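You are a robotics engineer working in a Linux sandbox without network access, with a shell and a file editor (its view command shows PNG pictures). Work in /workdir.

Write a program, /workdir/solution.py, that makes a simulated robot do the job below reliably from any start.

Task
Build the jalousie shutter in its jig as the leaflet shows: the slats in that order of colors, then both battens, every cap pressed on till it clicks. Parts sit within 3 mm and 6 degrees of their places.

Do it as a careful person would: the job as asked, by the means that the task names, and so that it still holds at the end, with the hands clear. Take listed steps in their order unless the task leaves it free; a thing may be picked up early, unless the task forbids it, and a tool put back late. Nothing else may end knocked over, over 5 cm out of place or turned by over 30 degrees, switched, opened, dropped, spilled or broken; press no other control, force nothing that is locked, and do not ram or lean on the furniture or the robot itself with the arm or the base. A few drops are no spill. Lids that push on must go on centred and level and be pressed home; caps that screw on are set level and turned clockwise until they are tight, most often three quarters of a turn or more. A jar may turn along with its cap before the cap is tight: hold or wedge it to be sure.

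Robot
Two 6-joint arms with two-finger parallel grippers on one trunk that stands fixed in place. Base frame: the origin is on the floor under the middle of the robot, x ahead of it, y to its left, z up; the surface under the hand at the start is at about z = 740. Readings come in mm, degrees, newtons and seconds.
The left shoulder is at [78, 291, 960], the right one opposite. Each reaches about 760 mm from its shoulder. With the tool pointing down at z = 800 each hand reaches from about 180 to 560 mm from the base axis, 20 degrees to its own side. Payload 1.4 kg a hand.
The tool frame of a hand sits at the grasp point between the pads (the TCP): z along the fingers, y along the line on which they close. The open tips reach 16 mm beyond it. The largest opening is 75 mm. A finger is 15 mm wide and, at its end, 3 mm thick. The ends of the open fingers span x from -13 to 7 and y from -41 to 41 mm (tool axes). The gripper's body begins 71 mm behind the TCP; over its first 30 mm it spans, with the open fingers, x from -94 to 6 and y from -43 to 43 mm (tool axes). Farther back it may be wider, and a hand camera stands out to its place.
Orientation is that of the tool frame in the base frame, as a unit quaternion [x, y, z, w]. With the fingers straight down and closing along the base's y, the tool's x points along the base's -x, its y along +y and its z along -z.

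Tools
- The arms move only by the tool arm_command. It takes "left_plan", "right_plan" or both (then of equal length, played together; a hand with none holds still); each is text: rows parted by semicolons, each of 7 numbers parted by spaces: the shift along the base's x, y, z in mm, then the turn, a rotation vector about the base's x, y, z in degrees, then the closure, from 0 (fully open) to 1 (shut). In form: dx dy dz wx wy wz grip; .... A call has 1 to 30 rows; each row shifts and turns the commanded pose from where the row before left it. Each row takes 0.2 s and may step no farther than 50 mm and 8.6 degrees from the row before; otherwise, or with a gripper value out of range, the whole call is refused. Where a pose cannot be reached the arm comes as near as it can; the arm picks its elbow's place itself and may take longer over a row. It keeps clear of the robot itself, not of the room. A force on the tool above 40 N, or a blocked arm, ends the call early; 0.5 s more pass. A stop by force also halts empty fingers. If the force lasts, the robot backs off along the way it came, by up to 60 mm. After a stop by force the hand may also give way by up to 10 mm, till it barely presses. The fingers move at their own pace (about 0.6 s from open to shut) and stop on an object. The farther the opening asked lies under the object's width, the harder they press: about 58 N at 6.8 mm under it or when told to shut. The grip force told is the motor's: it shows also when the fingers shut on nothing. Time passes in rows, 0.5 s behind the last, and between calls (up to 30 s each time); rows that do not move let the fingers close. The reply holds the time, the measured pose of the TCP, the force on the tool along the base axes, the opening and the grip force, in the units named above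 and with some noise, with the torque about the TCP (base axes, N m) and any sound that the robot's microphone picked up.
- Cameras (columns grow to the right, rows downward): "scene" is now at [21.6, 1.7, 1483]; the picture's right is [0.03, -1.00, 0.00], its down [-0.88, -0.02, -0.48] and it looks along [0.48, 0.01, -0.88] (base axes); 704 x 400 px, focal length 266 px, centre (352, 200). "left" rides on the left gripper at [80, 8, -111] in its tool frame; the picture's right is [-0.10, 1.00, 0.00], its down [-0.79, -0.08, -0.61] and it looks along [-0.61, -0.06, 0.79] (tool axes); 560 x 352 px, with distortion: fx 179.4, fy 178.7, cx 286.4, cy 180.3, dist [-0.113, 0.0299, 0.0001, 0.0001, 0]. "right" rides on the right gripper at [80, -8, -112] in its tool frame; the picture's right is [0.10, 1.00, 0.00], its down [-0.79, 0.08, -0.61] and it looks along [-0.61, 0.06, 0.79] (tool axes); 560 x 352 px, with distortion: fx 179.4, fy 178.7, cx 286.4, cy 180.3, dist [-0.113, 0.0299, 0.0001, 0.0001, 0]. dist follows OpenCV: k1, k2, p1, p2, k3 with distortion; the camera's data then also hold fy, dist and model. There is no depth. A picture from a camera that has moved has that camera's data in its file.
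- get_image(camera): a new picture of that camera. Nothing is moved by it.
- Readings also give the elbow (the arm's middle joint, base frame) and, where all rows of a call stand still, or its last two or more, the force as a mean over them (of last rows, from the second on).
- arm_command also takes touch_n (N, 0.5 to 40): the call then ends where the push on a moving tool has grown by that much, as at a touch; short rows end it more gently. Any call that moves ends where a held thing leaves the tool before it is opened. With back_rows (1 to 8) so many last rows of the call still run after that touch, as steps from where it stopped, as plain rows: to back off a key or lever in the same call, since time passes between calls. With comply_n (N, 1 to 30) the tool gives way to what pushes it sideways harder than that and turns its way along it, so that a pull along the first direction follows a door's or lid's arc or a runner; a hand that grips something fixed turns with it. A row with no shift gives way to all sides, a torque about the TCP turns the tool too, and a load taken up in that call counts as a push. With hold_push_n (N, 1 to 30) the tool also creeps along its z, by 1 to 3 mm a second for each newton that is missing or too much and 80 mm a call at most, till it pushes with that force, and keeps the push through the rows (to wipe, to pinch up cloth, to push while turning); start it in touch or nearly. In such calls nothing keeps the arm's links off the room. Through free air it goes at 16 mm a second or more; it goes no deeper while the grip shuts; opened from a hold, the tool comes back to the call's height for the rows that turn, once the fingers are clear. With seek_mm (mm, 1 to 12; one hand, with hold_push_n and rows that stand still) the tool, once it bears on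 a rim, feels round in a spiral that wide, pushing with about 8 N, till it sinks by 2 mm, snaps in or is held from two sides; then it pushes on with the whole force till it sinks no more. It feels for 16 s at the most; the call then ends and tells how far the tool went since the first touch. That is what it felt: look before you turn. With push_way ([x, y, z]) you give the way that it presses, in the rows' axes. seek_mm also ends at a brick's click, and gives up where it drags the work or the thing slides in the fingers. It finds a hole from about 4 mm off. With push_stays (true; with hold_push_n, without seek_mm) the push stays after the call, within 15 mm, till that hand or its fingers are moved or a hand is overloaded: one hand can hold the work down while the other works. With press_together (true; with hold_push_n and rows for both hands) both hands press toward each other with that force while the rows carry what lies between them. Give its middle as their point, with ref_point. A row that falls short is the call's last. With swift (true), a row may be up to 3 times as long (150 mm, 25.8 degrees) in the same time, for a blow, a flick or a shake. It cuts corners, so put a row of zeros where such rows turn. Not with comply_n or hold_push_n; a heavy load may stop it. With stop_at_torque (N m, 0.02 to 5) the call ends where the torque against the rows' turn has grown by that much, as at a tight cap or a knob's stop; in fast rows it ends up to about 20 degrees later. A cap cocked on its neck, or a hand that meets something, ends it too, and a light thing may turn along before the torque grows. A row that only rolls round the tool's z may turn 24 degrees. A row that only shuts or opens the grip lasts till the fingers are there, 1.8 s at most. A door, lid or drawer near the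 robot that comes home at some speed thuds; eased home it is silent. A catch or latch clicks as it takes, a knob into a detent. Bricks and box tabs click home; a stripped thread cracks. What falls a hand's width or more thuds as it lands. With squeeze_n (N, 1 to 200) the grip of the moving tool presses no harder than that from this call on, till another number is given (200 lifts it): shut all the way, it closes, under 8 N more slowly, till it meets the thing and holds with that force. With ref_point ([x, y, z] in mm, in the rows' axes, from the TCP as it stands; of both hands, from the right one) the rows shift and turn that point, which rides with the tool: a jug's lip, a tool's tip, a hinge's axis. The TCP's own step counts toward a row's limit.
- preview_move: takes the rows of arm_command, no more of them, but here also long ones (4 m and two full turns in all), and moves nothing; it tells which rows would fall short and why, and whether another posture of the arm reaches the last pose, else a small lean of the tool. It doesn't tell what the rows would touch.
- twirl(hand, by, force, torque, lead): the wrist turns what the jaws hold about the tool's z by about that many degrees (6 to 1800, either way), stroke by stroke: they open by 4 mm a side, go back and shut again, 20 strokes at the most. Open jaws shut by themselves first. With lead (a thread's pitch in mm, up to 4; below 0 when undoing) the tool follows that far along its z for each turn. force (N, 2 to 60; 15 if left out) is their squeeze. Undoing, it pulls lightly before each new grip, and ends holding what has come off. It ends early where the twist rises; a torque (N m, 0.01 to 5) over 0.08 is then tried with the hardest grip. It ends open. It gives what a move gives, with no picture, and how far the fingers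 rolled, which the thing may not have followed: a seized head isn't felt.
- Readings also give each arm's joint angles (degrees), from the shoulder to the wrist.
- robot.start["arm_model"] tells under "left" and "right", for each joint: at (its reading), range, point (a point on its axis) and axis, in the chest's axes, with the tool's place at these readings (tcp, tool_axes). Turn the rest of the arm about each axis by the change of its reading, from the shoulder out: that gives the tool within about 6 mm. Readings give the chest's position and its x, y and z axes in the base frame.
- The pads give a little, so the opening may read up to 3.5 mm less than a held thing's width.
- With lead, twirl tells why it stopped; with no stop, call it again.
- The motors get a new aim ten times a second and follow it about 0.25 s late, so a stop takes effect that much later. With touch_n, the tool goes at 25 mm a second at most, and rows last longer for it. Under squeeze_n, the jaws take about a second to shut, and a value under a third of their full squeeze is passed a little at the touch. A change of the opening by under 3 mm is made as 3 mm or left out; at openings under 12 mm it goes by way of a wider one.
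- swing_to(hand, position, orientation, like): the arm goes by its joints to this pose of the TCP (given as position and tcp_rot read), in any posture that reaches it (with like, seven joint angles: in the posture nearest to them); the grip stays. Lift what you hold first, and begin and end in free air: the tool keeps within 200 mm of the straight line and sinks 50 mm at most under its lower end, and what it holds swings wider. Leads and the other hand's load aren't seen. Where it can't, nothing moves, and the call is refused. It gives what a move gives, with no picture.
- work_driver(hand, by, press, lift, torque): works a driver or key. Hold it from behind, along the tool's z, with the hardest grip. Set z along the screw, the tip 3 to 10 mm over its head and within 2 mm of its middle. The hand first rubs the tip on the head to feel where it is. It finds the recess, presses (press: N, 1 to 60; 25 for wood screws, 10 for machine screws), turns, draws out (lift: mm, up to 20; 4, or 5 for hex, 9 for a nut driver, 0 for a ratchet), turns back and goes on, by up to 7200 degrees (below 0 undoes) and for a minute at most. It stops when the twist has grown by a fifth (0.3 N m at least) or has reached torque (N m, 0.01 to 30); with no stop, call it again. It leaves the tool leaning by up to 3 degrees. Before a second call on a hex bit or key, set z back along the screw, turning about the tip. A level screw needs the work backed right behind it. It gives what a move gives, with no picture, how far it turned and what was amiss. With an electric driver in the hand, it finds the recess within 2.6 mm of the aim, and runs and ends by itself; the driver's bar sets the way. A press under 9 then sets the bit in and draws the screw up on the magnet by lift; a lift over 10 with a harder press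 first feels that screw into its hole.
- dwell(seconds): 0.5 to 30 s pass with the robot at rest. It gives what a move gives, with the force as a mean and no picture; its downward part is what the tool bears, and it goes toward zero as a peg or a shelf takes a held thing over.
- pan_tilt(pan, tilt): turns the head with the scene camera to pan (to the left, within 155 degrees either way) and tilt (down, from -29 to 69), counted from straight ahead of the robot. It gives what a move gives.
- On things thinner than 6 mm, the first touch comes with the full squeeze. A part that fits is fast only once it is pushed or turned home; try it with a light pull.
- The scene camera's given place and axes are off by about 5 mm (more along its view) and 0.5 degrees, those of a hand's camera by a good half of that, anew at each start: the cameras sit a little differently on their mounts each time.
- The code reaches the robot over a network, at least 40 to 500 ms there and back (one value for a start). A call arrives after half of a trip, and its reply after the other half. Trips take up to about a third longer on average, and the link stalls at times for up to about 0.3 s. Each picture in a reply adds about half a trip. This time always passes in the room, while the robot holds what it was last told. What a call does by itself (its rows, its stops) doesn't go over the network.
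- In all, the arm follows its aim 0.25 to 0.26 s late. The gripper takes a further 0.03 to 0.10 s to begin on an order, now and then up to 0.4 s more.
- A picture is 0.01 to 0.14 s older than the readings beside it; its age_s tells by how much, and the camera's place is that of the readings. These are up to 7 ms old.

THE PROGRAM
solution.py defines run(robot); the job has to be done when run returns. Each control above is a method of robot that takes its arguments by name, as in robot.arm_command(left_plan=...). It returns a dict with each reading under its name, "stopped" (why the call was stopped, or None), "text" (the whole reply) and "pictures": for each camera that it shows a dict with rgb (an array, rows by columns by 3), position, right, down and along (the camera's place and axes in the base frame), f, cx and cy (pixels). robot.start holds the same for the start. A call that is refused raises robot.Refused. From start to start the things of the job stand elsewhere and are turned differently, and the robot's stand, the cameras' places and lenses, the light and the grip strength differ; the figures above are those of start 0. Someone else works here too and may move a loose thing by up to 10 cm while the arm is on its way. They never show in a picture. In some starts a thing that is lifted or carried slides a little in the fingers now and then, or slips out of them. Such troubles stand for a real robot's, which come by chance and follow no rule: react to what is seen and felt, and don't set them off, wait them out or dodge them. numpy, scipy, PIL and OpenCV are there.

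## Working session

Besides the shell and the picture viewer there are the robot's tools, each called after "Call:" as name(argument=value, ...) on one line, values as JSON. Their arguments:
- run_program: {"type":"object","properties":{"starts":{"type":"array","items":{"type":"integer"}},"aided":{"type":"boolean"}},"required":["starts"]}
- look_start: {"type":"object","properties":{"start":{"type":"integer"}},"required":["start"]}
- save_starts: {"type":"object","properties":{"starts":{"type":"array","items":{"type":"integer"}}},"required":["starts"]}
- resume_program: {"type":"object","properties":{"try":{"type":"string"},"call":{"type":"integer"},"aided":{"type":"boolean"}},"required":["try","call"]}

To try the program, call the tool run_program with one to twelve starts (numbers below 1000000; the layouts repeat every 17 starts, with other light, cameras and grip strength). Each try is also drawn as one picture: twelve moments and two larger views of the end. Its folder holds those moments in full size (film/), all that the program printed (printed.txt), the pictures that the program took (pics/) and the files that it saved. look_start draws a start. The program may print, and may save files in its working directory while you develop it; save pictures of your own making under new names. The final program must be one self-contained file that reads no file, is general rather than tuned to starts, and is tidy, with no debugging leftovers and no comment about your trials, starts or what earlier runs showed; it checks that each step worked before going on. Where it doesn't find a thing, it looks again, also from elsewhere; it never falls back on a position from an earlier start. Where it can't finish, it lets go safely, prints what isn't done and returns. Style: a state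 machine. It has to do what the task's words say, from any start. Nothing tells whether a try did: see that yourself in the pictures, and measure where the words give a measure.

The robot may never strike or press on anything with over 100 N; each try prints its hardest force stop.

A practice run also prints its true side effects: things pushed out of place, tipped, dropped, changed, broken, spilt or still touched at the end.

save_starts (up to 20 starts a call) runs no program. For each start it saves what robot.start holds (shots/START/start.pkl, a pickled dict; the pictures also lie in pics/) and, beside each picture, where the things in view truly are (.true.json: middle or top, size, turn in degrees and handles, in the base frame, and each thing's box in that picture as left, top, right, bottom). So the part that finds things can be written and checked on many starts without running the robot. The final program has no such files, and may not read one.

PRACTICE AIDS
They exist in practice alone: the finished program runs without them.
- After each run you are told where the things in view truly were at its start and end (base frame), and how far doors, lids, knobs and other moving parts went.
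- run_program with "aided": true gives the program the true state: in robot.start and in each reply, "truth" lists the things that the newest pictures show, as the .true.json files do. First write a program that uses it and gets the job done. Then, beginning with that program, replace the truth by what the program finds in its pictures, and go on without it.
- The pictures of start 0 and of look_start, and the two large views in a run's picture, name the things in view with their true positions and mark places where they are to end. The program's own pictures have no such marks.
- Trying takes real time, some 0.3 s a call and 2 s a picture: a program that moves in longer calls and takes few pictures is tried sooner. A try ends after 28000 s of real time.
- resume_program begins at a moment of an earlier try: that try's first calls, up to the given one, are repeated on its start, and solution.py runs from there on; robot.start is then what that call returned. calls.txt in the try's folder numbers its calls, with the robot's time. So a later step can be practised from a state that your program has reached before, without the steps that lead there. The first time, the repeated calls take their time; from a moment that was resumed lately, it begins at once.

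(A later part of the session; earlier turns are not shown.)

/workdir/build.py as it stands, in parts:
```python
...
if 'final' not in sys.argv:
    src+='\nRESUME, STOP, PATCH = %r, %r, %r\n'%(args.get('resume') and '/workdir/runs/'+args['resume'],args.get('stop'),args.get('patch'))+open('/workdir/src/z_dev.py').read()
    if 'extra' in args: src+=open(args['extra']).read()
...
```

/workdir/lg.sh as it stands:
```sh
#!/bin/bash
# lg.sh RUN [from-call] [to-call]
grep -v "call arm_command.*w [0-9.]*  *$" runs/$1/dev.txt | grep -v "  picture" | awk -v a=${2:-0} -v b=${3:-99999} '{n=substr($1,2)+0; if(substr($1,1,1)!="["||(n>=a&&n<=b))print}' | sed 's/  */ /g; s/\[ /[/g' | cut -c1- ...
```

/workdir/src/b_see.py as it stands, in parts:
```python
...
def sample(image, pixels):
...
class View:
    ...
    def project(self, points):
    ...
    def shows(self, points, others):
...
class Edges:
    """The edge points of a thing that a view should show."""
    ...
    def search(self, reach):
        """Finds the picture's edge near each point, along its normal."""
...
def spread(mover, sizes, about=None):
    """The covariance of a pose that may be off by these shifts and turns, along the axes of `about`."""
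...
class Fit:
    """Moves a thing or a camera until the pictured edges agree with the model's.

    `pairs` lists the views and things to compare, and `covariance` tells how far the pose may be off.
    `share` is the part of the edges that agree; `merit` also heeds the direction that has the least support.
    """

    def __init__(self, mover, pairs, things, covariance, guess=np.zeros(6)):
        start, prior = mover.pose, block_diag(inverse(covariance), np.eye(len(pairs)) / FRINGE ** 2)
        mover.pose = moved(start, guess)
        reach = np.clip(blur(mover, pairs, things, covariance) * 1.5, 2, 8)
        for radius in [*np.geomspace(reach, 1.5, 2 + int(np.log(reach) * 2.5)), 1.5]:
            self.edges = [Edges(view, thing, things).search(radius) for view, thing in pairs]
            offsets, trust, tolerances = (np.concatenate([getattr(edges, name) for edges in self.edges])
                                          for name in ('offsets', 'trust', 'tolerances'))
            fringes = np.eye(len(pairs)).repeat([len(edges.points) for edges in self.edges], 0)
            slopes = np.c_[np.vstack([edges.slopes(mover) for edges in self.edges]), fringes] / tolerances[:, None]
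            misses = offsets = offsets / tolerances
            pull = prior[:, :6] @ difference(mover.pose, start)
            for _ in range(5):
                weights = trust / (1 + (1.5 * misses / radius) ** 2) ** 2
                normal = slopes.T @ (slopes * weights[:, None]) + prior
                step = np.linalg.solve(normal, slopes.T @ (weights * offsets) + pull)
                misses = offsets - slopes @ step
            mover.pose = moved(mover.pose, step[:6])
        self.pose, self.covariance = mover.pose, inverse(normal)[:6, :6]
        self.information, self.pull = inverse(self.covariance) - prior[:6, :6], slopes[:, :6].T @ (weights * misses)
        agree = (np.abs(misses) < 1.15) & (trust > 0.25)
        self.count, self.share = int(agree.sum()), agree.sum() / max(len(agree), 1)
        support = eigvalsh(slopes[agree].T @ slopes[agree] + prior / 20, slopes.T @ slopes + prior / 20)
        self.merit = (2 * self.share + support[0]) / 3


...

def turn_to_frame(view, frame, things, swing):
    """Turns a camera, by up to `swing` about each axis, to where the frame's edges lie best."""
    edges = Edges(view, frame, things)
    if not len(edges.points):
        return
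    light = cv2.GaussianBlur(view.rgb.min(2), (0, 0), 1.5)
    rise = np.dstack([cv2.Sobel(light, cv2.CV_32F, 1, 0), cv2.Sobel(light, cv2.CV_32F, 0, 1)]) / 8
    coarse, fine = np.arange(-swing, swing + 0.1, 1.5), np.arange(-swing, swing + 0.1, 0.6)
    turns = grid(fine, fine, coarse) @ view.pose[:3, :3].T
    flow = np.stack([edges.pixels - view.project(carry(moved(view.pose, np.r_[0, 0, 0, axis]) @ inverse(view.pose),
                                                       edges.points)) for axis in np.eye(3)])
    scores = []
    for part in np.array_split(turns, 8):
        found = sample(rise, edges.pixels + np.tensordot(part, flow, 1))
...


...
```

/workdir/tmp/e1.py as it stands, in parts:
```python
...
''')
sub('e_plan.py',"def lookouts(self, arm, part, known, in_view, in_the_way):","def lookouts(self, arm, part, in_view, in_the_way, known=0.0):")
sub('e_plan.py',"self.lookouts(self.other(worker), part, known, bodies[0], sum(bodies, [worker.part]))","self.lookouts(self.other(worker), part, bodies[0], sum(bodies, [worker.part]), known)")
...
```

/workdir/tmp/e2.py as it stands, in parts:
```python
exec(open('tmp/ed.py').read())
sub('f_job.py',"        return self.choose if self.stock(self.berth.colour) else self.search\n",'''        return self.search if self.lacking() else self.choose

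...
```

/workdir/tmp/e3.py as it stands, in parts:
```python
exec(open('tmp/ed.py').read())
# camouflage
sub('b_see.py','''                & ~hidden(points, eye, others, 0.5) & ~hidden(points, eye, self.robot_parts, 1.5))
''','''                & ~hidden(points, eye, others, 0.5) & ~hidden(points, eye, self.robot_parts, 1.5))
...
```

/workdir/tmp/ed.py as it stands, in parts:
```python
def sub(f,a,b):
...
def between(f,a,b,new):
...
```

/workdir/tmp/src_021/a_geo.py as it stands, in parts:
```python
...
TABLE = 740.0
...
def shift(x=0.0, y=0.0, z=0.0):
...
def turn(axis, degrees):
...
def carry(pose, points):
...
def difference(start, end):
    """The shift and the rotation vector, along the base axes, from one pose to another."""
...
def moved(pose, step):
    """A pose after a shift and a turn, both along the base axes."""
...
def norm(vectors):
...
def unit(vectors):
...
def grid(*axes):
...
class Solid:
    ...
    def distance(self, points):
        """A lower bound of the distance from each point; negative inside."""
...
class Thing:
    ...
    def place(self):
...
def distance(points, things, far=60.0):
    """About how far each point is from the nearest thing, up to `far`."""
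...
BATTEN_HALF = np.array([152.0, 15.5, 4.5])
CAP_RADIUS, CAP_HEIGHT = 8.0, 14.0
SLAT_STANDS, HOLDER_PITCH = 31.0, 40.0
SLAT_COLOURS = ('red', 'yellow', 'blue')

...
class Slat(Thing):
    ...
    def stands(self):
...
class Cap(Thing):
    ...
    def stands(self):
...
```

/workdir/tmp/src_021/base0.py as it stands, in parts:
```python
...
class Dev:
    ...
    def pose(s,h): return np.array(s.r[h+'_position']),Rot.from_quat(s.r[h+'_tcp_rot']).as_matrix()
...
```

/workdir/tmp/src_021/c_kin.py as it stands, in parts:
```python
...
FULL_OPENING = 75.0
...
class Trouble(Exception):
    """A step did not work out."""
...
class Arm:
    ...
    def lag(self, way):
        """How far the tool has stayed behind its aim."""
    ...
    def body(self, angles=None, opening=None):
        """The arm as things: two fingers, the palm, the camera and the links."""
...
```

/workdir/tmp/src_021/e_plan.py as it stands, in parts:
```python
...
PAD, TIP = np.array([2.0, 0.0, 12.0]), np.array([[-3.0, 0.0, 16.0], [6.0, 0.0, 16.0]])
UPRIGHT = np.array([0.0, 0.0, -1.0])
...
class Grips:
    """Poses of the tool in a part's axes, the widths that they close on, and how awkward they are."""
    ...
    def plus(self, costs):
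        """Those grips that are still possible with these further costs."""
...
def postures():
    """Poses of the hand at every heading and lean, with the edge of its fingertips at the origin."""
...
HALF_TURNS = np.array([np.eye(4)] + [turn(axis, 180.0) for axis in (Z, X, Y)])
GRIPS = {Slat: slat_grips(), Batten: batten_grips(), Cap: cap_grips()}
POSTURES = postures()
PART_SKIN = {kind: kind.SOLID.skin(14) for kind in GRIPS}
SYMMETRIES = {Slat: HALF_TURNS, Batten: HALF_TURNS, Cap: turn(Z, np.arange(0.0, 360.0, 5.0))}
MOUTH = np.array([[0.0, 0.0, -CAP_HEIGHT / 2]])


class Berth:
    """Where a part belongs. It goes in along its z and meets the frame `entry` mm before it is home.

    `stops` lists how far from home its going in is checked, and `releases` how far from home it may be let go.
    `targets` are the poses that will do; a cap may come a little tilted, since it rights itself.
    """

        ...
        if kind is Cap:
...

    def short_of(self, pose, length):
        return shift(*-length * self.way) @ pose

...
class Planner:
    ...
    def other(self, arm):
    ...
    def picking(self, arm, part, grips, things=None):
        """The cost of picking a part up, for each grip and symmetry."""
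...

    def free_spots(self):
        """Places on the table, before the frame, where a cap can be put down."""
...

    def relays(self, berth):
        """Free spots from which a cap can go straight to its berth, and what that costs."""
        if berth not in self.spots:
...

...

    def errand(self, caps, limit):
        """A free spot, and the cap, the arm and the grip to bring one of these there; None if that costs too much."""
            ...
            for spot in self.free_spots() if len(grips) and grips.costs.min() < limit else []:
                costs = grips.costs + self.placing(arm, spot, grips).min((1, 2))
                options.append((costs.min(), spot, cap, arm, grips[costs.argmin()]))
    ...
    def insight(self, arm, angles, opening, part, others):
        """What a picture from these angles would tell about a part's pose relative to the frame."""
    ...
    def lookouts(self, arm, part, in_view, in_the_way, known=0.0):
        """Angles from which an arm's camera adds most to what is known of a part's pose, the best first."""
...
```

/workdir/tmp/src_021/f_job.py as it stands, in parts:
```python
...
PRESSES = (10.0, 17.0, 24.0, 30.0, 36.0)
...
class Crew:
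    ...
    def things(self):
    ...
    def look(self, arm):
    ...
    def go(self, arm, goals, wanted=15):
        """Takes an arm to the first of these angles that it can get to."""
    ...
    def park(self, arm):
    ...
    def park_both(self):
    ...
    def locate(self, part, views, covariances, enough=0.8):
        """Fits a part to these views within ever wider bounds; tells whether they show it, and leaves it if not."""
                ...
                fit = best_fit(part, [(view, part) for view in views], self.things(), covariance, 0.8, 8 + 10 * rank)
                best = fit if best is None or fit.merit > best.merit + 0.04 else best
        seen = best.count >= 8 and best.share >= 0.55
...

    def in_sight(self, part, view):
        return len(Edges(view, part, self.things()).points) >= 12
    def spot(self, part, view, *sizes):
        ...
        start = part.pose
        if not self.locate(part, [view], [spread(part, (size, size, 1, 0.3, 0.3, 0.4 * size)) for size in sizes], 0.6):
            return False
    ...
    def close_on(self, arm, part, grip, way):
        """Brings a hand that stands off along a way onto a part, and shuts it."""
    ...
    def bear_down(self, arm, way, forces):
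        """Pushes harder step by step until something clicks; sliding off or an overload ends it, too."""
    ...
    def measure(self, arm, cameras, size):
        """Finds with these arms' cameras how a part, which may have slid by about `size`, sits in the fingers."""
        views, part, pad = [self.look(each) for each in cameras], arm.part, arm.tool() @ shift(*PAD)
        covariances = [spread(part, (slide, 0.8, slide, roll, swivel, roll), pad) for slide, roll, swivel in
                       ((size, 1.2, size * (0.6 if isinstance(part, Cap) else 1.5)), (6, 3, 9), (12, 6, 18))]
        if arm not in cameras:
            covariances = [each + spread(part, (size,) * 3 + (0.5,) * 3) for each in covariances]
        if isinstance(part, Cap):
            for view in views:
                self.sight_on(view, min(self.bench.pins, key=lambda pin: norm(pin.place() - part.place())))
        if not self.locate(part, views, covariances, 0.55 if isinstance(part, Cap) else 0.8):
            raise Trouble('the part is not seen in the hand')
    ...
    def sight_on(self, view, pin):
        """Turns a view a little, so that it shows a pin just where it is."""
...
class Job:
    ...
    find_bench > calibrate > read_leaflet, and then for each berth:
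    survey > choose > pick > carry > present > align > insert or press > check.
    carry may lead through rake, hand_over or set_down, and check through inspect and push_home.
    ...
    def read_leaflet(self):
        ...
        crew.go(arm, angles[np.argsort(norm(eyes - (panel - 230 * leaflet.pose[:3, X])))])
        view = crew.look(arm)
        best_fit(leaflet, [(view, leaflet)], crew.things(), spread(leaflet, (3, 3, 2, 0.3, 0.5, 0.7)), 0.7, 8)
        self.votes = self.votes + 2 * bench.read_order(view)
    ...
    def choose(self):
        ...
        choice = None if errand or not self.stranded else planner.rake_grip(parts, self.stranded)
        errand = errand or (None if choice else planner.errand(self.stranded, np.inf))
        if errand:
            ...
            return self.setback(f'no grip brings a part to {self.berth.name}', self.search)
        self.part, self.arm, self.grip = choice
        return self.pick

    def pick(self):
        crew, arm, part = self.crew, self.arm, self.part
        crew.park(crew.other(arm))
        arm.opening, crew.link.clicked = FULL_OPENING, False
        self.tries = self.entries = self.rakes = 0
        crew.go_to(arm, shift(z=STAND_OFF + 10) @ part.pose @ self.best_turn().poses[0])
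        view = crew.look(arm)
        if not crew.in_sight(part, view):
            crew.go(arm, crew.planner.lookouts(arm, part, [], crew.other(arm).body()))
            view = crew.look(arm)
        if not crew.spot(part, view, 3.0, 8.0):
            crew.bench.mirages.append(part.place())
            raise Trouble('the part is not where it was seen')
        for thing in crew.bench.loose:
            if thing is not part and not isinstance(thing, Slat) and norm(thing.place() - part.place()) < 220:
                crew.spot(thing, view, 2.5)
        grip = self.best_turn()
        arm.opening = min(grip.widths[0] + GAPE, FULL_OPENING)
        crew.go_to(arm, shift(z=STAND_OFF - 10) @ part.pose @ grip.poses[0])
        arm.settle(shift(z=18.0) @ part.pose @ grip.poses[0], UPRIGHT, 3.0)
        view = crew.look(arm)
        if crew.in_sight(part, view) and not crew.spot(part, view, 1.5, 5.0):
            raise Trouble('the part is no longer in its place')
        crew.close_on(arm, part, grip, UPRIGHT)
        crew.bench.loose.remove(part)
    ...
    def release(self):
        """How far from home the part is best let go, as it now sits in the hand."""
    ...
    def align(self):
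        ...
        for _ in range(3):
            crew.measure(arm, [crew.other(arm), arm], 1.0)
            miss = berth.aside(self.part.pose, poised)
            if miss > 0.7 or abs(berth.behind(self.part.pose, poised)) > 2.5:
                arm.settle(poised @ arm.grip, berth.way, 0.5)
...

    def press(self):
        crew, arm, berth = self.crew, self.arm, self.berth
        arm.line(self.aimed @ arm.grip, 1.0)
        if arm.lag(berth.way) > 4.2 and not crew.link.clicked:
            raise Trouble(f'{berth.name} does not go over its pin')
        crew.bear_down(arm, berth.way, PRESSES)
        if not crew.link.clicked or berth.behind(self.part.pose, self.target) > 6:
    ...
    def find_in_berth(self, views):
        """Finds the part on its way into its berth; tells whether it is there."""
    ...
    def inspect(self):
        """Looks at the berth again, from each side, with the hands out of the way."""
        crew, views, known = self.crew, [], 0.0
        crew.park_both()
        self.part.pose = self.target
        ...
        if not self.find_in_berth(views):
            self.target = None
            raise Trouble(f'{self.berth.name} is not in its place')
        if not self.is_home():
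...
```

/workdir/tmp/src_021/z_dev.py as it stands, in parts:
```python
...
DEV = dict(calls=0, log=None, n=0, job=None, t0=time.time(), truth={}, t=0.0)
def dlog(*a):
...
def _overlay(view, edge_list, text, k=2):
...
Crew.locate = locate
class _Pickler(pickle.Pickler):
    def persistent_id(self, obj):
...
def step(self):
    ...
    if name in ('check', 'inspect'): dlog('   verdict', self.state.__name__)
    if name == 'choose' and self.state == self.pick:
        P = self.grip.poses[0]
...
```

View /workdir/tmp/z.png

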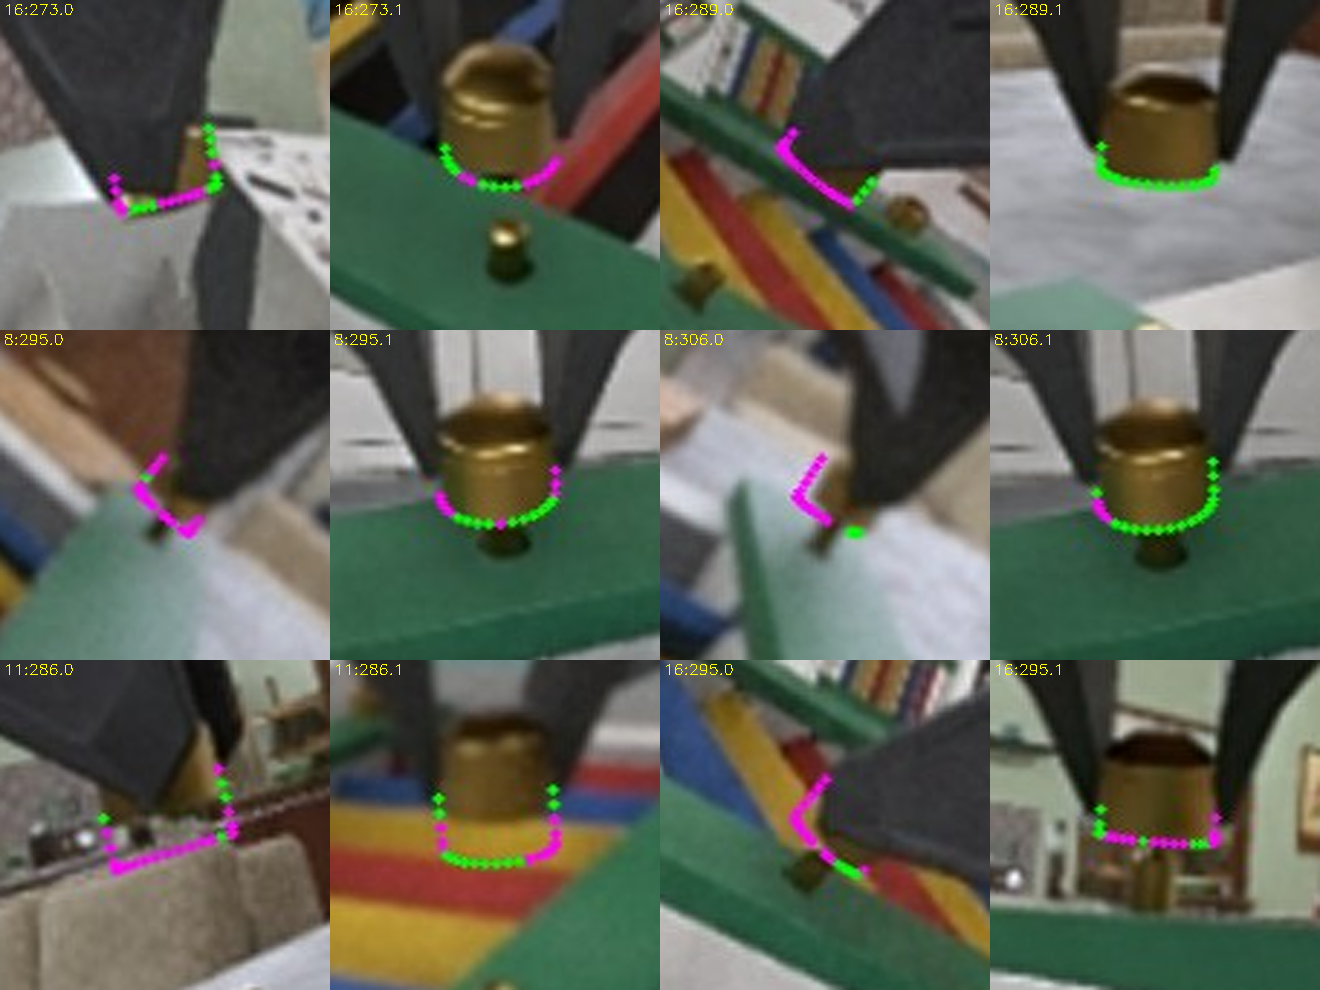

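```bash
cd /workdir; cat > tmp/e4.py <<'E'
exec(open('tmp/ed.py').read())
# --- surprise of a fit
sub('b_see.py','''    `share` is the part of the edges that agree; `merit` also heeds the direction that has the least support.
''','''    `share` is the part of the edges that agree; `merit` also heeds the direction that has the least support;
    `surprise` tells by how many standard deviations the pose has moved.
''')
sub('b_see.py','''        self.merit = (2 * self.share + support[0]) / 3
''','''        self.merit, change = (2 * self.share + support[0]) / 3, difference(start, mover.pose)
        self.surprise = np.sqrt(change @ prior[:6, :6] @ change)
''')
sub('f_job.py',"best = fit if best is None or fit.merit > best.merit + 0.04 else best","best = fit if best is None or (fit.merit > best.merit + 0.04 and fit.surprise < 3.5) else best")
between('f_job.py','''        covariances = [spread(part, (slide, 0.8, slide, roll, swivel, roll), pad) for slide, roll, swivel in
''','''        if arm not in cameras:''','''        bounds = ((size, 1.2, 1.5 * size), (6, 3, 9), (12, 6, 18))
        if isinstance(part, Cap):
            bounds = ((size, 1.2, 0.6 * size), (2.5, 2, 6))
            for view in views:
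                self.sight_on(view, min(self.bench.pins, key=lambda pin: norm(pin.place() - part.place())))
        covariances = [spread(part, (slide, 0.8, slide, roll, swivel, roll), pad) for slide, roll, swivel in bounds]
''')
sub('f_job.py','''        if isinstance(part, Cap):
            for view in views:
                self.sight_on(view, min(self.bench.pins, key=lambda pin: norm(pin.place() - part.place())))
        if not self.locate(''','''        if not self.locate(''')
sub('f_job.py','''            crew.measure(arm, [crew.other(arm), arm], 1.0)
''','''            crew.measure(arm, [crew.other(arm), arm], 1.0)
            self.release()
''')
# --- press
sub('f_job.py','''        if arm.lag(berth.way) > 4.2 and not crew.link.clicked:
            raise Trouble(f'{berth.name} does not go over its pin')
''','''        if arm.lag(berth.way) > 4.2:
            crew.bear_down(arm, berth.way, PRESSES[:1])
        if arm.lag(berth.way) > 4.2 and not crew.link.clicked:
            raise Trouble(f'{berth.name} does not go over its pin')
''')
sub('f_job.py','''    def press(self):
''','''    def press(self):
        """Lowers the cap, nudges it on if it has caught on the edge of its pin, and presses till it clicks."""
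''')
# --- fallen caps
sub('a_geo.py',"CAP_RADIUS, CAP_HEIGHT = 8.0, 14.0\n","CAP_RADIUS, CAP_HEIGHT = 8.0, 14.0\nMOUTH = np.array([[0.0, 0.0, -CAP_HEIGHT / 2]])\n")
sub('e_plan.py',"MOUTH = np.array([[0.0, 0.0, -CAP_HEIGHT / 2]])\n","")
sub('e_plan.py',"POSTURES = postures()\n","ALL_ROUND = Grips(turn(Y, np.arange(0.0, 360.0, 7.5)) @ shift(*-PAD), 2 * CAP_RADIUS, 0.0)\nPOSTURES = postures()\n")
between('e_plan.py','''    `targets` are the poses that will do;''','''    def short_of(''','''    `targets` are the poses that will do; a cap may come tilted, since it rights itself.
    """

    def __init__(self, name, kind, colour, home, entry=0.0, stops=(), releases=(0,), tilts=(0, -7, 7)):
        self.name, self.kind, self.colour, self.home, self.way = name, kind, colour, home, -home[:3, Z]
        self.entry, self.stops, self.releases = entry, stops, releases
        self.targets, self.costs = home @ HALF_TURNS, np.zeros(len(HALF_TURNS))
        if kind is Cap:
            heading, tilt = grid(np.arange(0, 360, 6 if entry else 12), tilts).T
            raised = 0.0 if entry else CAP_RADIUS * np.abs(np.sin(np.radians(tilt)))
            self.targets = home @ shift(z=raised - CAP_HEIGHT / 2) @ turn(Z, heading) @ turn(Y, tilt) @ shift(*-MOUTH[0])
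            self.costs = np.abs(tilt) / 3.5

''')
between('e_plan.py','''    def free_spots(self):''','''    def relays(''','''    def free_spots(self, tilts=(0, -7, 7)):
        """Places on the table, before the frame, where a cap can be put down."""
        spots = self.bench.frame.pose @ shift(*grid((-265, -195), np.arange(-180, 181, 90), (CAP_HEIGHT / 2,)).T)
        return [Berth('the table', Cap, 'brass', spot, tilts=tilts)
                for spot in spots[distance(spots[:, :3, 3], self.bench.things()) > 45]]

''')
between('e_plan.py','''    def errand(self, caps, limit):''','''                costs = grips.costs + self.placing''','''    def errand(self, caps, limit=np.inf):
        """A free spot, and the cap, the arm and the grip to bring one of these there; None if that costs too much.

        A cap that has fallen over is put down as nearly upright as the hand can turn it.
        """
        options = []
        for cap, arm in itertools.product(caps, self.arms):
            grips = self.grips(arm, Cap) if cap.stands() else ALL_ROUND
            grips = grips.plus(self.picking(arm, cap, grips).min(1) - grips.costs)
            spots = self.free_spots() if cap.stands() else self.free_spots((0, -15, 15, -30, 30, -90, 90))
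            for spot in spots if len(grips) and grips.costs.min() < limit else []:
''')
sub('f_job.py',"planner.errand(self.stranded, np.inf)","planner.errand(self.stranded)")
sub('b_see.py','''def turn_to_frame(''','''def hollowness(view, cap, things):
    """How much a dark hole speaks for a cap's mouth being where its pose has it; zero if the mouth is not shown."""
    rings = carry(cap.pose @ turn(Z, np.arange(0.0, 360.0, 20.0)), MOUTH + grid((1.0, 5.8), (0,), (0,)))
    if unit(view.pose[:3, 3] - cap.place()) @ cap.pose[:3, Z] > -0.35 or not view.shows(rings[:, 0], things).all():
        return 0.0
    hole, ring = sample(view.rgb, view.project(rings))[..., :2].mean(2).T
    return np.clip(0.75 - np.percentile(hole, 25) / (np.percentile(ring, 20) + 1), -0.2, 0.3)


def find_attitude(cap, views, things):
    """Finds whether a cap stands, lies, or rests on its dome."""
    heading, tilt = np.vstack([(0, 0), (0, 180), grid(np.arange(0, 360, 20), (90,))]).T
    height = np.where(tilt == 90, CAP_RADIUS, CAP_HEIGHT / 2)
    others, scores, poses = [thing for thing in things if thing is not cap], [], []
    for cap.pose in shift(*cap.place()[:2], TABLE + height) @ turn(Z, heading) @ turn(Y, tilt):
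        fit = Fit(cap, [(view, cap) for view in views], things, spread(cap, (1.5, 1.5, 0.5, 0.3, 0.3, 6)))
        scores.append(fit.share + sum(hollowness(view, cap, others) for view in views) + 0.05 * cap.stands())
        poses.append(fit.pose)
    cap.pose = poses[np.argmax(scores)]
    return scores


def turn_to_frame(''')
sub('f_job.py','''    def in_sight(self, part, view):''','''    def look_around(self, part, arms):
        """Views of a resting part, each by one of these arms and from another side."""
        views, known = [], 0.0
        for arm in arms:
            self.park(self.other(arm))
            self.go(arm, self.planner.lookouts(arm, part, [], self.other(arm).body(), known))
            views.append(self.look(arm))
            known = known + self.planner.insight(arm, arm.aim, FULL_OPENING, part, [])
        return views

    def in_sight(self, part, view):''')
between('f_job.py','''        crew, views, known = self.crew, [], 0.0
''','''            self.target = None
''','''        self.crew.park_both()
        self.part.pose = self.target
        views = self.crew.look_around(self.part, self.crew.arms)
        self.crew.park_both()
        if not self.find_in_berth(views):
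''')
sub('f_job.py','''        self.part, self.arm, self.grip = choice
        return self.pick
''','''        self.part, self.arm, self.grip = choice
        return self.examine if self.berth.kind is Cap else self.pick

    def examine(self):
        """Looks at the chosen cap from two sides; one that has fallen over is first set upright."""
        crew, cap = self.crew, self.part
        self.arm.opening = FULL_OPENING
        views = crew.look_around(cap, [self.arm] * 2)
        crew.spot(cap, views[-1], 3.0, 8.0)
        find_attitude(cap, views, crew.things())
        self.find(views[-1], 1.5, 5.0)
        if not cap.stands():
            errand = crew.planner.errand([cap])
            if errand is None:
                raise Trouble('the fallen cap cannot be gripped')
            self.berth, self.part, self.arm, self.grip = errand
        return self.pick

    def find(self, view, *sizes):
        """Finds the chosen part again in a view that should show it."""
        if self.crew.in_sight(self.part, view) and not self.crew.spot(self.part, view, *sizes):
            self.crew.bench.mirages.append(self.part.place())
            raise Trouble('the part is not where it was seen')
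''')
between('f_job.py','''        if not crew.in_sight(part, view):
''','''        for thing in crew.bench.loose:
            if thing is not part and not isinstance(thing, Slat)''','''        self.find(view, 3.0, 8.0)
''')
between('f_job.py','''        view = crew.look(arm)
        if crew.in_sight(part, view) and not''','''        crew.close_on(arm, part, grip, UPRIGHT)''','''        self.find(crew.look(arm), 1.5, 5.0)
''')
sub('f_job.py',"survey > choose > pick > carry","survey > choose > (examine) > pick > carry")
sub('z_dev.py',"class _Pickler(","""_find_attitude = find_attitude
def find_attitude(cap, views, things):
    DEV['n'] += 1
    saved = [(v, v.rgb, v.hue, v.saturation, v.shades) for v in views]
    for v, *_ in saved: v.rgb, v.hue, v.saturation, v.shades = None, None, None, {}
    with open('ov/f%03d.pkl' % DEV['n'], 'wb') as f: _Pickler(f).dump((cap, cap.pose, [(v, cap) for v in views], things, None, DEV.get('last_truth')))
    for v, *rest in saved: v.rgb, v.hue, v.saturation, v.shades = rest
    s = _find_attitude(cap, views, things)
    cv2.imwrite('ov/f%03d.jpg' % DEV['n'], np.vstack([_overlay(v, [Edges(v, cap, things).search(1.5)], '') for v in views]), [1, 88])
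    dlog('    f%03d attitude' % DEV['n'], cap.pose[:3, Z], np.array(s), [t['centre'] for t in DEV.get('last_truth') or [] if t['name'].endswith('cap') and norm(t['centre'] - cap.place()) < 30])
class _Pickler(""")
sub('z_dev.py',"if name == 'choose' and self.state == self.pick:","if name in ('choose', 'examine') and self.state in (self.pick, self.examine):")
E
python3 tmp/e4.py; python3 build.py resume=021_start10/ck/533.pkl "patch=job.state=job.choose; job.setbacks=0" "stop=name=='choose' and self.berth.name=='cap 4'"; ls runs/021_start10/ck | sort -n | awk '$1+0>500 && $1+0<545' | tr '\n' ' '
```

```text
2429 lines
501.pkl 504.pkl 513.pkl 518.pkl 525.pkl 527.pkl 530.pkl 533.pkl 542.pkl 
```

Call:
resume_program(try="021_start10", call=533, aided=true)

```text
start 10: the program ran to its end; ended at 2517 s after 413 calls; force stops 5, the hardest at 47 N; side effects: none; picture: runs/023_start10/film.png
truly, at the start (base frame, mm): blue slat middle [463.0, 342.0, 771.0], turned -113.0 degrees; yellow slat middle [525.0, 489.0, 771.0], turned -113.0 degrees; red slat middle [478.0, 378.0, 771.0], turned -113.0 degrees; yellow slat middle [447.0, 305.0, 771.0], turned -113.0 degrees; blue slat middle [509.0, 452.0, 771.0], turned -113.0 degrees; red slat middle [494.0, 415.0, 771.0], turned -113.0 degrees; green batten middle [488.0, -152.0, 744.0], turned 3.0 degrees; green batten middle [667.0, -218.0, 744.0], turned -179.0 degrees; brass dome cap middle [425.0, -424.0, 747.0], turned -160.0 degrees; brass dome cap middle [540.0, -348.0, 747.0], turned -6.0 degrees; brass dome cap middle [612.0, -314.0, 747.0], turned 119.0 degrees; brass dome cap middle [340.0, -300.0, 747.0], turned -44.0 degrees; shutter frame middle [545.0, 80.0, 773.0],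 turned -90.0 degrees; slat holder middle [486.0, 397.0, 751.0], turned -113.0 degrees
truly, at the end (base frame, mm): blue slat middle [546.0, 171.0, 765.0], turned -90.0 degrees; yellow slat middle [544.0, 63.0, 765.0], turned -90.0 degrees; red slat middle [545.0, 99.0, 765.0], turned -90.0 degrees; yellow slat middle [545.0, 135.0, 765.0], turned -90.0 degrees; blue slat middle [545.0, 27.0, 765.0], turned -90.0 degrees; red slat middle [544.0, -9.0, 765.0], turned -90.0 degrees; green batten middle [628.0, 79.0, 792.0], turned -90.0 degrees; green batten middle [463.0, 80.0, 792.0], turned -91.0 degrees; brass dome cap middle [462.0, -30.0, 803.0], turned -172.0 degrees; brass dome cap middle [628.0, 190.0, 803.0], turned 102.0 degrees; brass dome cap middle [627.0, -30.0, 803.0], turned 160.0 degrees; slat holder middle [486.0, 397.0, 751.0], turned -113.0 degrees; shutter frame middle [545.0, 80.0, 773.0], turned -90.0 degrees; yellow fork post middle [600.0, -725.0, 835.0], turned -90.0 degrees
pick: the grip missed the part and shut to 0 mm
pick: the grip missed the part and shut to 0 mm
present: stopped in row 15 (left hand): the held thing left the tool; the commanded pose is now the measured one
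inspect: cap 2 is not in its place
present: stopped in row 19 (left hand): the held thing left the tool; the commanded pose is now the measured one
inspect: cap 2 is not in its place
pick: the part cannot be gripped as planned
pick: stopped in row 6 (left hand): the force on the tool passed its limit at 40 N (the readings are from after the stop); the commanded pose is now the measured one
search: a brass part is not in sight
search: stopped in row 28 (left hand): the force on the tool passed its limit at 40 N (the readings are from after the stop); the commanded pose is now the measured one
real 2783 s, robot 2517 s, calls 946
```

```bash
cd /workdir; ./lg.sh 023_start10 | grep -v " Frame n\| Pin n\|stops so far.*\]$" | sed 's/ sd .*//; s/ [0-9]*s\/[0-9]*s\]/]/' | grep "chose\|attitude\|PRINT\|stock\|STATE p\|STATE set\|STATE rel" | cut -c1-215 | head -70
```

```text
[533] chose left [293. -80. 747.] pad [0. 0. 2.] z [0.5 0. -0.87] cost [1.87]
[537] f323 attitude [-0. -0. -1.] [0.74 1.6 0.54 0.34 0.54 0.6 0.7 0.58 0.54 0.9 0.94 0.84 0.5 0.38 0.53 0.49 0.38 0.27 0.56 0.53] [[287.0, -79.0, 747.0]]
[537] chose left [291. -78. 747.] pad [0. 0. 0.] z [-0.79 0. 0.61] cost [0.97]
[537] STATE pick the table left
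[546] STATE set_down the table left
[546] STATE put_aside the table left
[555] stock br[-3, -427, 7] br[-119, -507, 7] br[-226, 311, 7]
[555] chose left [327. 394. 747.] pad [0. 0. 2.] z [0.5 0. -0.87] cost [2.31]
[559] f332 attitude [0.36 -0.93 0. ] [0.47 0.69 0.63 0.53 0.32 0.47 0.36 0.63 0.53 0.55 0.52 0.68 0.69 0.67 0.52 0.46 0.85 0.87 0.6 0.38] [[322.0, 391.0, 748.0]]
[559] chose left [329. 394. 748.] pad [0. 0. 0.] z [0.92 0. -0.38] cost [0.87]
[559] STATE pick the table left
[567] STATE set_down the table left
[575] stock br[-5, -429, 7] br[-198, -180, 7] br[-119, -507, 7]
[575] chose left [351. -97. 747.] pad [0. 0. 2.] z [0.5 0. -0.87] cost [1.83]
[579] f341 attitude [-0. -0. 1.] [1.05 0.33 0.37 0.49 0.57 0.47 0.3 0.58 0.46 0.48 0.44 0.46 0.5 0.52 0.32 0.24 0.53 0.51 0.26 -0.05] [[349.0, -97.0, 747.0]]
[579] chose left [354. -96. 747.] pad [0. 0. 2.] z [0.5 0. -0.87] cost [1.83]
[579] STATE pick cap 2 left
[595] PRINT pick: the grip missed the part and shut to 0 mm
[598] stock br[-4, -429, 7] br[-119, -507, 7] br[-198, -180, 7]
[598] chose left [351. -97. 747.] pad [0. 0. 2.] z [0.5 0. -0.87] cost [1.9]
[602] f352 attitude [-0. 0. -1.] [0.05 1. 0.25 1. 1. 0. 0. 0. 0.2 0.64 0.73 0.62 0.53 0.87 0.75 0.94 0.62 0.62 0.64 1. ] [[349.0, -97.0, 747.0]]
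[602] chose left [354. -98. 747.] pad [0. 0. 0.] z [-0.79 0. 0.61] cost [0.96]
[602] STATE pick the table left
[618] PRINT pick: the grip missed the part and shut to 0 mm
[622] stock br[-4, -429, 7] br[-198, -180, 7] br[-119, -506, 7]
[622] chose left [351. -97. 747.] pad [0. 0. 2.] z [0.5 0. -0.87] cost [1.95]
[627] f363 attitude [-0. -0. 1.] [1.05 0.94 0.8 0.55 0.38 0.64 0.85 0.73 0.62 0.54 0.79 0.96 0.75 0.65 0.67 0.65 0.58 0.68 0.38 0.44] [[349.0, -97.0, 747.0]]
[627] chose left [353. -96. 747.] pad [0. 0. 2.] z [0.5 0. -0.87] cost [1.95]
[627] STATE pick cap 2 left
[643] STATE present cap 2 left
[644] PRINT present: stopped in row 15 (left hand): the held thing left the tool; the commanded pose is now the measured one
[654] PRINT inspect: cap 2 is not in its place
[656] stock br[-5, -429, 7] br[-119, -505, 7]
[656] chose right [543. -348. 747.] pad [0. 0. 1.] z [0.26 0. -0.97] cost [6.11]
[660] f378 attitude [0. 0. 1.] [0.7 0.01 0.45 0.32 0.08 -0.05 0.24 0.26 0.48 0.33 0.21 0.4 0.36 0.48 0.63 0.42 0.35 0.36 0.4 0.49] [[540.0, -348.0, 747.0]]
[660] chose right [546. -345. 748.] pad [0. 0. 1.] z [0.26 0. -0.97] cost [6.11]
[660] STATE pick cap 2 right
[670] STATE relay cap 2 right
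[670] STATE set_down the table right
[677] stock br[-119, -507, 7] br[-198, -93, 7]
[677] chose left [352. -11. 747.] pad [0. 0. 2.] z [0.57 0. -0.82] cost [2.06]
[681] f388 attitude [-0. 0. 1.] [1.01 0.34 0.52 0.61 0.51 0.42 0.45 0.71 0.56 0.54 0.31 0.43 0.42 0.42 0.36 0.34 0.34 0.46 0.32 0.46] [[349.0, -10.0, 747.0]]
[681] chose left [353. -10. 747.] pad [0. 0. 2.] z [0.57 0. -0.82] cost [2.06]
[681] STATE pick cap 2 left
[697] PRINT pick: the grip missed the part and shut to 0 mm
[700] stock br[-119, -506, 7] br[-198, -93, 7]
[700] chose left [352. -11. 747.] pad [0. 0. 2.] z [0.5 0. -0.87] cost [2.02]
[704] f398 attitude [-0. 0. 1.] [0.99 0.44 0.43 0.47 0.3 0.2 0.44 0.52 0.46 0.54 0.46 0.4 0.5 0.31 0.42 0.28 0.32 0.34 0.32 0.3 ] [[349.0, -10.0, 747.0]]
[704] chose left [354. -9. 747.] pad [0. 0. 2.] z [0.5 0. -0.87] cost [2.02]
[704] STATE pick cap 2 left
[721] PRINT pick: the grip missed the part and shut to 0 mm
[725] stock br[-119, -506, 7] br[-198, -93, 7]
[725] chose left [352. -11. 747.] pad [0. 0. 2.] z [0.57 0. -0.82] cost [2.06]
[730] f408 attitude [-0. -0. 1.] [0.97 0.6 0.61 0.56 0.16 0.11 0.53 0.52 0.53 0.53 0.47 0.54 0.63 0.41 0.42 0.57 0.54 0.32 0.26 0.56] [[349.0, -10.0, 747.0]]
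[730] chose left [354. -10. 747.] pad [0. 0. 2.] z [0.57 0. -0.82] cost [2.06]
[730] STATE pick cap 2 left
[746] STATE present cap 2 left
[747] PRINT present: stopped in row 19 (left hand): the held thing left the tool; the commanded pose is now the measured one
[757] PRINT inspect: cap 2 is not in its place
[759] stock br[-119, -507, 7] br[145, 228, 7]
[759] chose left [697. 308. 747.] pad [0. 0. 2.] z [0.64 0. -0.77] cost [2.79]
[763] f424 attitude [-0.75 -0.66 0. ] [0.82 0.64 0.47 0.47 0.68 0.64 0.36 0.26 0.5 0.64 0.62 0.4 0.38 0.91 0.54 0.38 0.45 0.57 0.39 0.25] [[690.0, 308.0, 748.0]]
[763] chose left [696. 308. 747.] pad [0. 0. 0.] z [-0.87 0. -0.5 ] cost [42.26]
[763] STATE pick the table left
[765] PRINT pick: the part cannot be gripped as planned
[768] stock br[-119, -507, 7] br[145, 228, 7]
[768] chose left [697. 308. 747.] pad [0. 0. 2.] z [0.64 0. -0.77] cost [2.41]
[772] f431 attitude [-0.79 -0.61 0. ] [0.82 0.41 0.39 0.5 0.52 0.79 0.57 0.67 0.82 0.74 0.74 0.72 0.83 0.88 0.84 0.72 0.52 0.6 0.65 0.54] [[690.0, 308.0, 748.0]]
[772] chose left [696. 308. 747.] pad [0. 0. 0.] z [-0.87 0. -0.5 ] cost [42.]
[772] STATE pick the table left
```

```bash
cd /workdir; ./lg.sh 023_start10 537 600 | grep -v " Pin n\|stops so far.*\]$" | sed 's/ sd .*//; s/ [0-9]*s\/[0-9]*s\]/]/' | grep -v attitude | cut -c1-150; grep "call arm_command left" runs/023_start10/dev.txt | awk '{n=substr($1,2)+0; if(n>=580&&n<=596)print}' | sed 's/ \[.stops.*//; s/  */ /g' | cut -c1-90
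```

```text
[537] f321 Frame n=110 share=0.85 merit=0.68 [(42, 42), (16, 17), (23, 35), (30, 35)] moved [0.51 -0.06 0.34 -0.12 -0.06 0.05]
[537] f322 Cap n=26 share=1.00 merit=1.00 [(26, 26)] moved [-3.17 -1.06 0.35 -0.01 0. 0.02]
[537] locate True [-259.3 -164.1 7.3] truth err [-1.3 -5.1 0.3]
[537] f324 Cap n=26 share=1.00 merit=1.00 [(26, 26)] moved [0.01 -0.22 0.09 -0.01 -0. -0. ]
[537] locate True [-258.3 -160.4 7. ] truth err [-0.3 -1.4 0. ]
[537] chose left [291. -78. 747.] pad [0. 0. 0.] z [-0.79 0. 0.61] cost [0.97]
[537] STATE pick the table left
[539] f325 Cap n=26 share=1.00 merit=1.00 [(26, 26)] moved [-0.34 0.52 -0.24 -0. -0.01 -0.01]
[539] locate True [-258.7 -159.9 6.8] truth err [-0.7 -0.9 -0.2]
[541] settled left [-0.76 1.87 -1.04 0.19 -0.13 0.2 ] q [49. 34. 124. -19. 48. -41.]
[542] f326 Cap n=26 share=1.00 merit=1.00 [(26, 26)] moved [0.47 -0.21 -0.23 -0. 0. -0. ]
[542] locate True [-258.2 -160.1 6.6] truth err [-0.2 -1.1 -0.4]
[544] settled left [-0.6 0.69 -0.15 0. -0.04 -0.44] q [49. 37. 124. -22. 47. -42.]
[546] line end left [0.18 1.17 0.84 0.21 0.35 0.04]
[546] STATE carry the table left
[546] STATE set_down the table left
[546] STATE put_aside the table left
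[550] settled left [0.31 0.27 0.49 0.43 -0.17 -0.16] q [-49. 44. 116. 39. 59. 51.]
[551] line end left [0.5 -1.58 2.73 -0.47 0.13 0.06]
[553] line end left [-1.23 -0.84 1.97 -0.19 0.02 -0.24]
[553] STATE survey the table left
[555] f327 Frame n=363 share=0.99 merit=0.97 [(137, 138), (112, 114), (114, 116)] moved [-0.01 -1.25 3.56 -0.09 0.15 0.21]
[555] stock br[-3, -427, 7] br[-119, -507, 7] br[-226, 311, 7]
[555] STATE choose cap 2 left
[555] chose left [327. 394. 747.] pad [0. 0. 2.] z [0.5 0. -0.87] cost [2.31]
[555] STATE examine cap 2 left
[557] f328 Frame n=285 share=0.90 merit=0.77 [(88, 90), (10, 17), (75, 95), (107, 116)] moved [-0.64 -0.54 -0.12 -0.19 0.28 0.01]
[559] f329 Frame n=162 share=0.87 merit=0.74 [(23, 27), (16, 17), (62, 75), (62, 68)] moved [-0.61 -0.22 -0.57 -0.03 0.03 -0.03]
[559] f330 Cap n=17 share=0.65 merit=0.45 [(13, 26)] moved [3.52 2.41 1.08 -0. 0. 0.02]
[559] f331 Cap n=18 share=0.69 merit=0.48 [(17, 26)] moved [4.79 5.96 0.28 0.01 0. -0.03]
[559] locate True [-222. 313.8 8.1] truth err [1. 2.8 0.1]
[559] f333 Cap n=23 share=0.88 merit=0.80 [(21, 26)] moved [0.2 0.04 -0.04 0. -0. -0.01]
[559] locate True [-223.2 311.2 7.9] truth err [-0.2 0.2 -0.1]
[559] chose left [329. 394. 748.] pad [0. 0. 0.] z [0.92 0. -0.38] cost [0.87]
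[559] STATE pick the table left
[561] f334 Cap n=19 share=0.73 merit=0.60 [(15, 26)] moved [-0.91 0.13 -0.12 0.01 0. -0.16]
[561] f335 Cap n=16 share=0.62 merit=0.48 [(14, 26)] moved [-0.15 0.01 -0.03 0.01 0. -1.2 ]
[561] locate True [-224.1 311.3 7.8] truth err [-1.1 0.3 -0.2]
[563] settled left [0.01 -0.85 -0.34 -0.15 -0.07 -0.03] q [2. 29. 129. 28. 110. -63.]
[564] f336 Cap n=23 share=0.88 merit=0.73 [(23, 26)] moved [1.1 1.55 -0.08 0.01 0. -0.12]
[564] locate True [-223.1 312.9 7.7] truth err [-0.1 1.9 -0.3]
[565] settled left [-0.25 -0.55 -0.17 -0.32 -0.25 0.07] q [2. 32. 129. 24. 110. -64.]
[567] line end left [-2.56 -0.32 1.84 0.04 0.88 -0.04]
[567] STATE carry the table left
[567] STATE set_down the table left
[569] settled left [-0.38 0.56 -0.46 0.23 0.14 0.01] q [46. 42. 112. -18. 51. -35.]
[570] line end left [-1.5 0.82 0.82 0.19 0.86 0.23]
[572] line end left [-0.28 0.53 -2.16 0.66 0.13 0.06]
[572] STATE survey the table left
[575] f337 Frame n=362 share=0.98 merit=0.97 [(137, 138), (111, 114), (114, 116)] moved [-0.1 -1.14 3.51 -0.1 0.15 0.21]
[575] stock br[-5, -429, 7] br[-198, -180, 7] br[-119, -507, 7]
[575] STATE choose cap 2 left
[575] chose left [351. -97. 747.] pad [0. 0. 2.] z [0.5 0. -0.87] cost [1.83]
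[575] STATE examine cap 2 left
[577] f338 Frame n=196 share=0.94 merit=0.87 [(72, 80), (15, 17), (36, 36), (70, 75)] moved [0.43 0.05 0.26 -0.1 -0.02 0.16]
[579] f339 Frame n=114 share=0.88 merit=0.80 [(18, 19), (13, 15), (48, 59), (32, 36)] moved [-0.38 -0.38 -0.03 -0.06 -0.05 -0.04]
[579] f340 Cap n=26 share=1.00 merit=1.00 [(26, 26)] moved [1.8 0.81 0.37 -0. 0. -0.01]
[579] locate True [-196.6 -178.7 7.4] truth err [-0.6 -1.7 0.4]
[579] f342 Cap n=26 share=1.00 merit=1.00 [(26, 26)] moved [-0.09 0.01 -0.07 -0. 0. -0. ]
[579] locate True [-195.9 -178.3 7. ] truth err [0.1 -1.3 0. ]
[579] chose left [354. -96. 747.] pad [0. 0. 2.] z [0.5 0. -0.87] cost [1.83]
[579] STATE pick cap 2 left
[580] call arm_command left 17 F [0.6, 0.2, 1.8] w 74.6 ["left hand out of reach, approached as far as the arm can: row 1 (row 1: the arm would meet t
[581] f343 Frame n=116 share=0.91 merit=0.72 [(15, 16), (14, 15), (48, 59), (34, 37)] moved [0.73 -0.4 0.71 -0.15 -0.11 0.08]
[581] f344 Cap n=25 share=0.96 merit=0.92 [(25, 26)] moved [-1.01 -0.89 -0.33 0. -0. -0.03]
[581] locate True [-196.9 -179.2 6.7] truth err [-0.9 -2.2 -0.3]
[582] call arm_command left 7 F [-1.4, 5.6, 1.4] w 30.4 ["left hand out of reach, approached as far as the arm can: row 1 (row 1: the arm would meet t
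[587] settled left [7.72 -36.8 31.87 -28.79 -14.13 51.17] q [68. 41. 96. 11. 134. 93.]
[588] f345 Frame n=92 share=0.81 merit=0.64 [(15, 24), (23, 27), (43, 63)] moved [-0.21 0.27 -0.39 0.06 0.05 0.02]
[588] f346 Cap n=24 share=1.00 merit=1.00 [(24, 24)] moved [1.28 1.35 1.2 -0.01 -0. -0.01]
[588] locate True [-195.6 -177.9 7.9] truth err [0.4 -0.9 0.9]
[593] settled left [21.51 -23.84 25.84 -26.03 -11.64 50.36] q [64. 43. 98. 7. 130. 89.]
[595] PRINT pick: the grip missed the part and shut to 0 mm
[595] STATE recover cap 2 left
[596] line end left [31.09 -22.21 30.76 -26.83 -12.98 51.07]
[596] STATE survey cap 2 left
[598] f347 Frame n=364 share=0.99 merit=0.97 [(137, 138), (113, 114), (114, 116)] moved [-0. -1.34 3.63 -0.08 0.16 0.21]
[598] stock br[-4, -429, 7] br[-119, -507, 7] br[-198, -180, 7]
[598] STATE choose cap 2 left
[598] chose left [351. -97. 747.] pad [0. 0. 2.] z [0.5 0. -0.87] cost [1.9]
[598] STATE examine cap 2 left
[600] f348 Frame n=309 share=0.91 merit=0.76 [(79, 92), (10, 18), (10, 17), (93, 98), (115, 116)] moved [0.32 -0.36 0.23 -0.2 0.13 0.17]
[580 1535s/1764s] call arm_command left 17 F [0.6, 0.2, 1.8] w 74.6 ["left hand out of rea
[582 1536s/1766s] call arm_command left 7 F [-1.4, 5.6, 1.4] w 30.4 ["left hand out of rea
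[583 1538s/1768s] call arm_command left 7 F [-1.2, 8.2, 2.4] w 30.4 
[584 1540s/1769s] call arm_command left 7 F [-0.6, 3.1, 2.7] w 30.4 
[585 1542s/1770s] call arm_command left 7 F [0.9, -1.7, 2.1] w 30.4 
[586 1544s/1771s] call arm_command left 7 F [-1.0, 1.8, 3.2] w 30.4 
[587 1546s/1773s] call arm_command left 7 F [-0.2, -1.1, 2.8] w 30.4 
[589 1549s/1776s] call arm_command left 8 F [0.1, 0.8, 4.3] w 30.4 
[590 1552s/1777s] call arm_command left 7 F [-2.6, 7.4, 3.2] w 30.4 
[591 1554s/1778s] call arm_command left 7 F [0.0, -0.2, 2.5] w 30.4 
[592 1556s/1779s] call arm_command left 7 F [-1.0, 1.8, 2.6] w 30.4 
[593 1558s/1781s] call arm_command left 7 F [-1.8, 5.4, 2.7] w 30.4 
[594 1559s/1782s] call arm_command left 4 F [-3.1, 7.1, 2.7] w 0.0 
[595 1561s/1782s] call arm_command left 4 F [0.0, -1.2, 1.5] w 30.1 
[596 1563s/1784s] call arm_command left 8 F [2.0, -3.1, -4.2] w 30.1 
```

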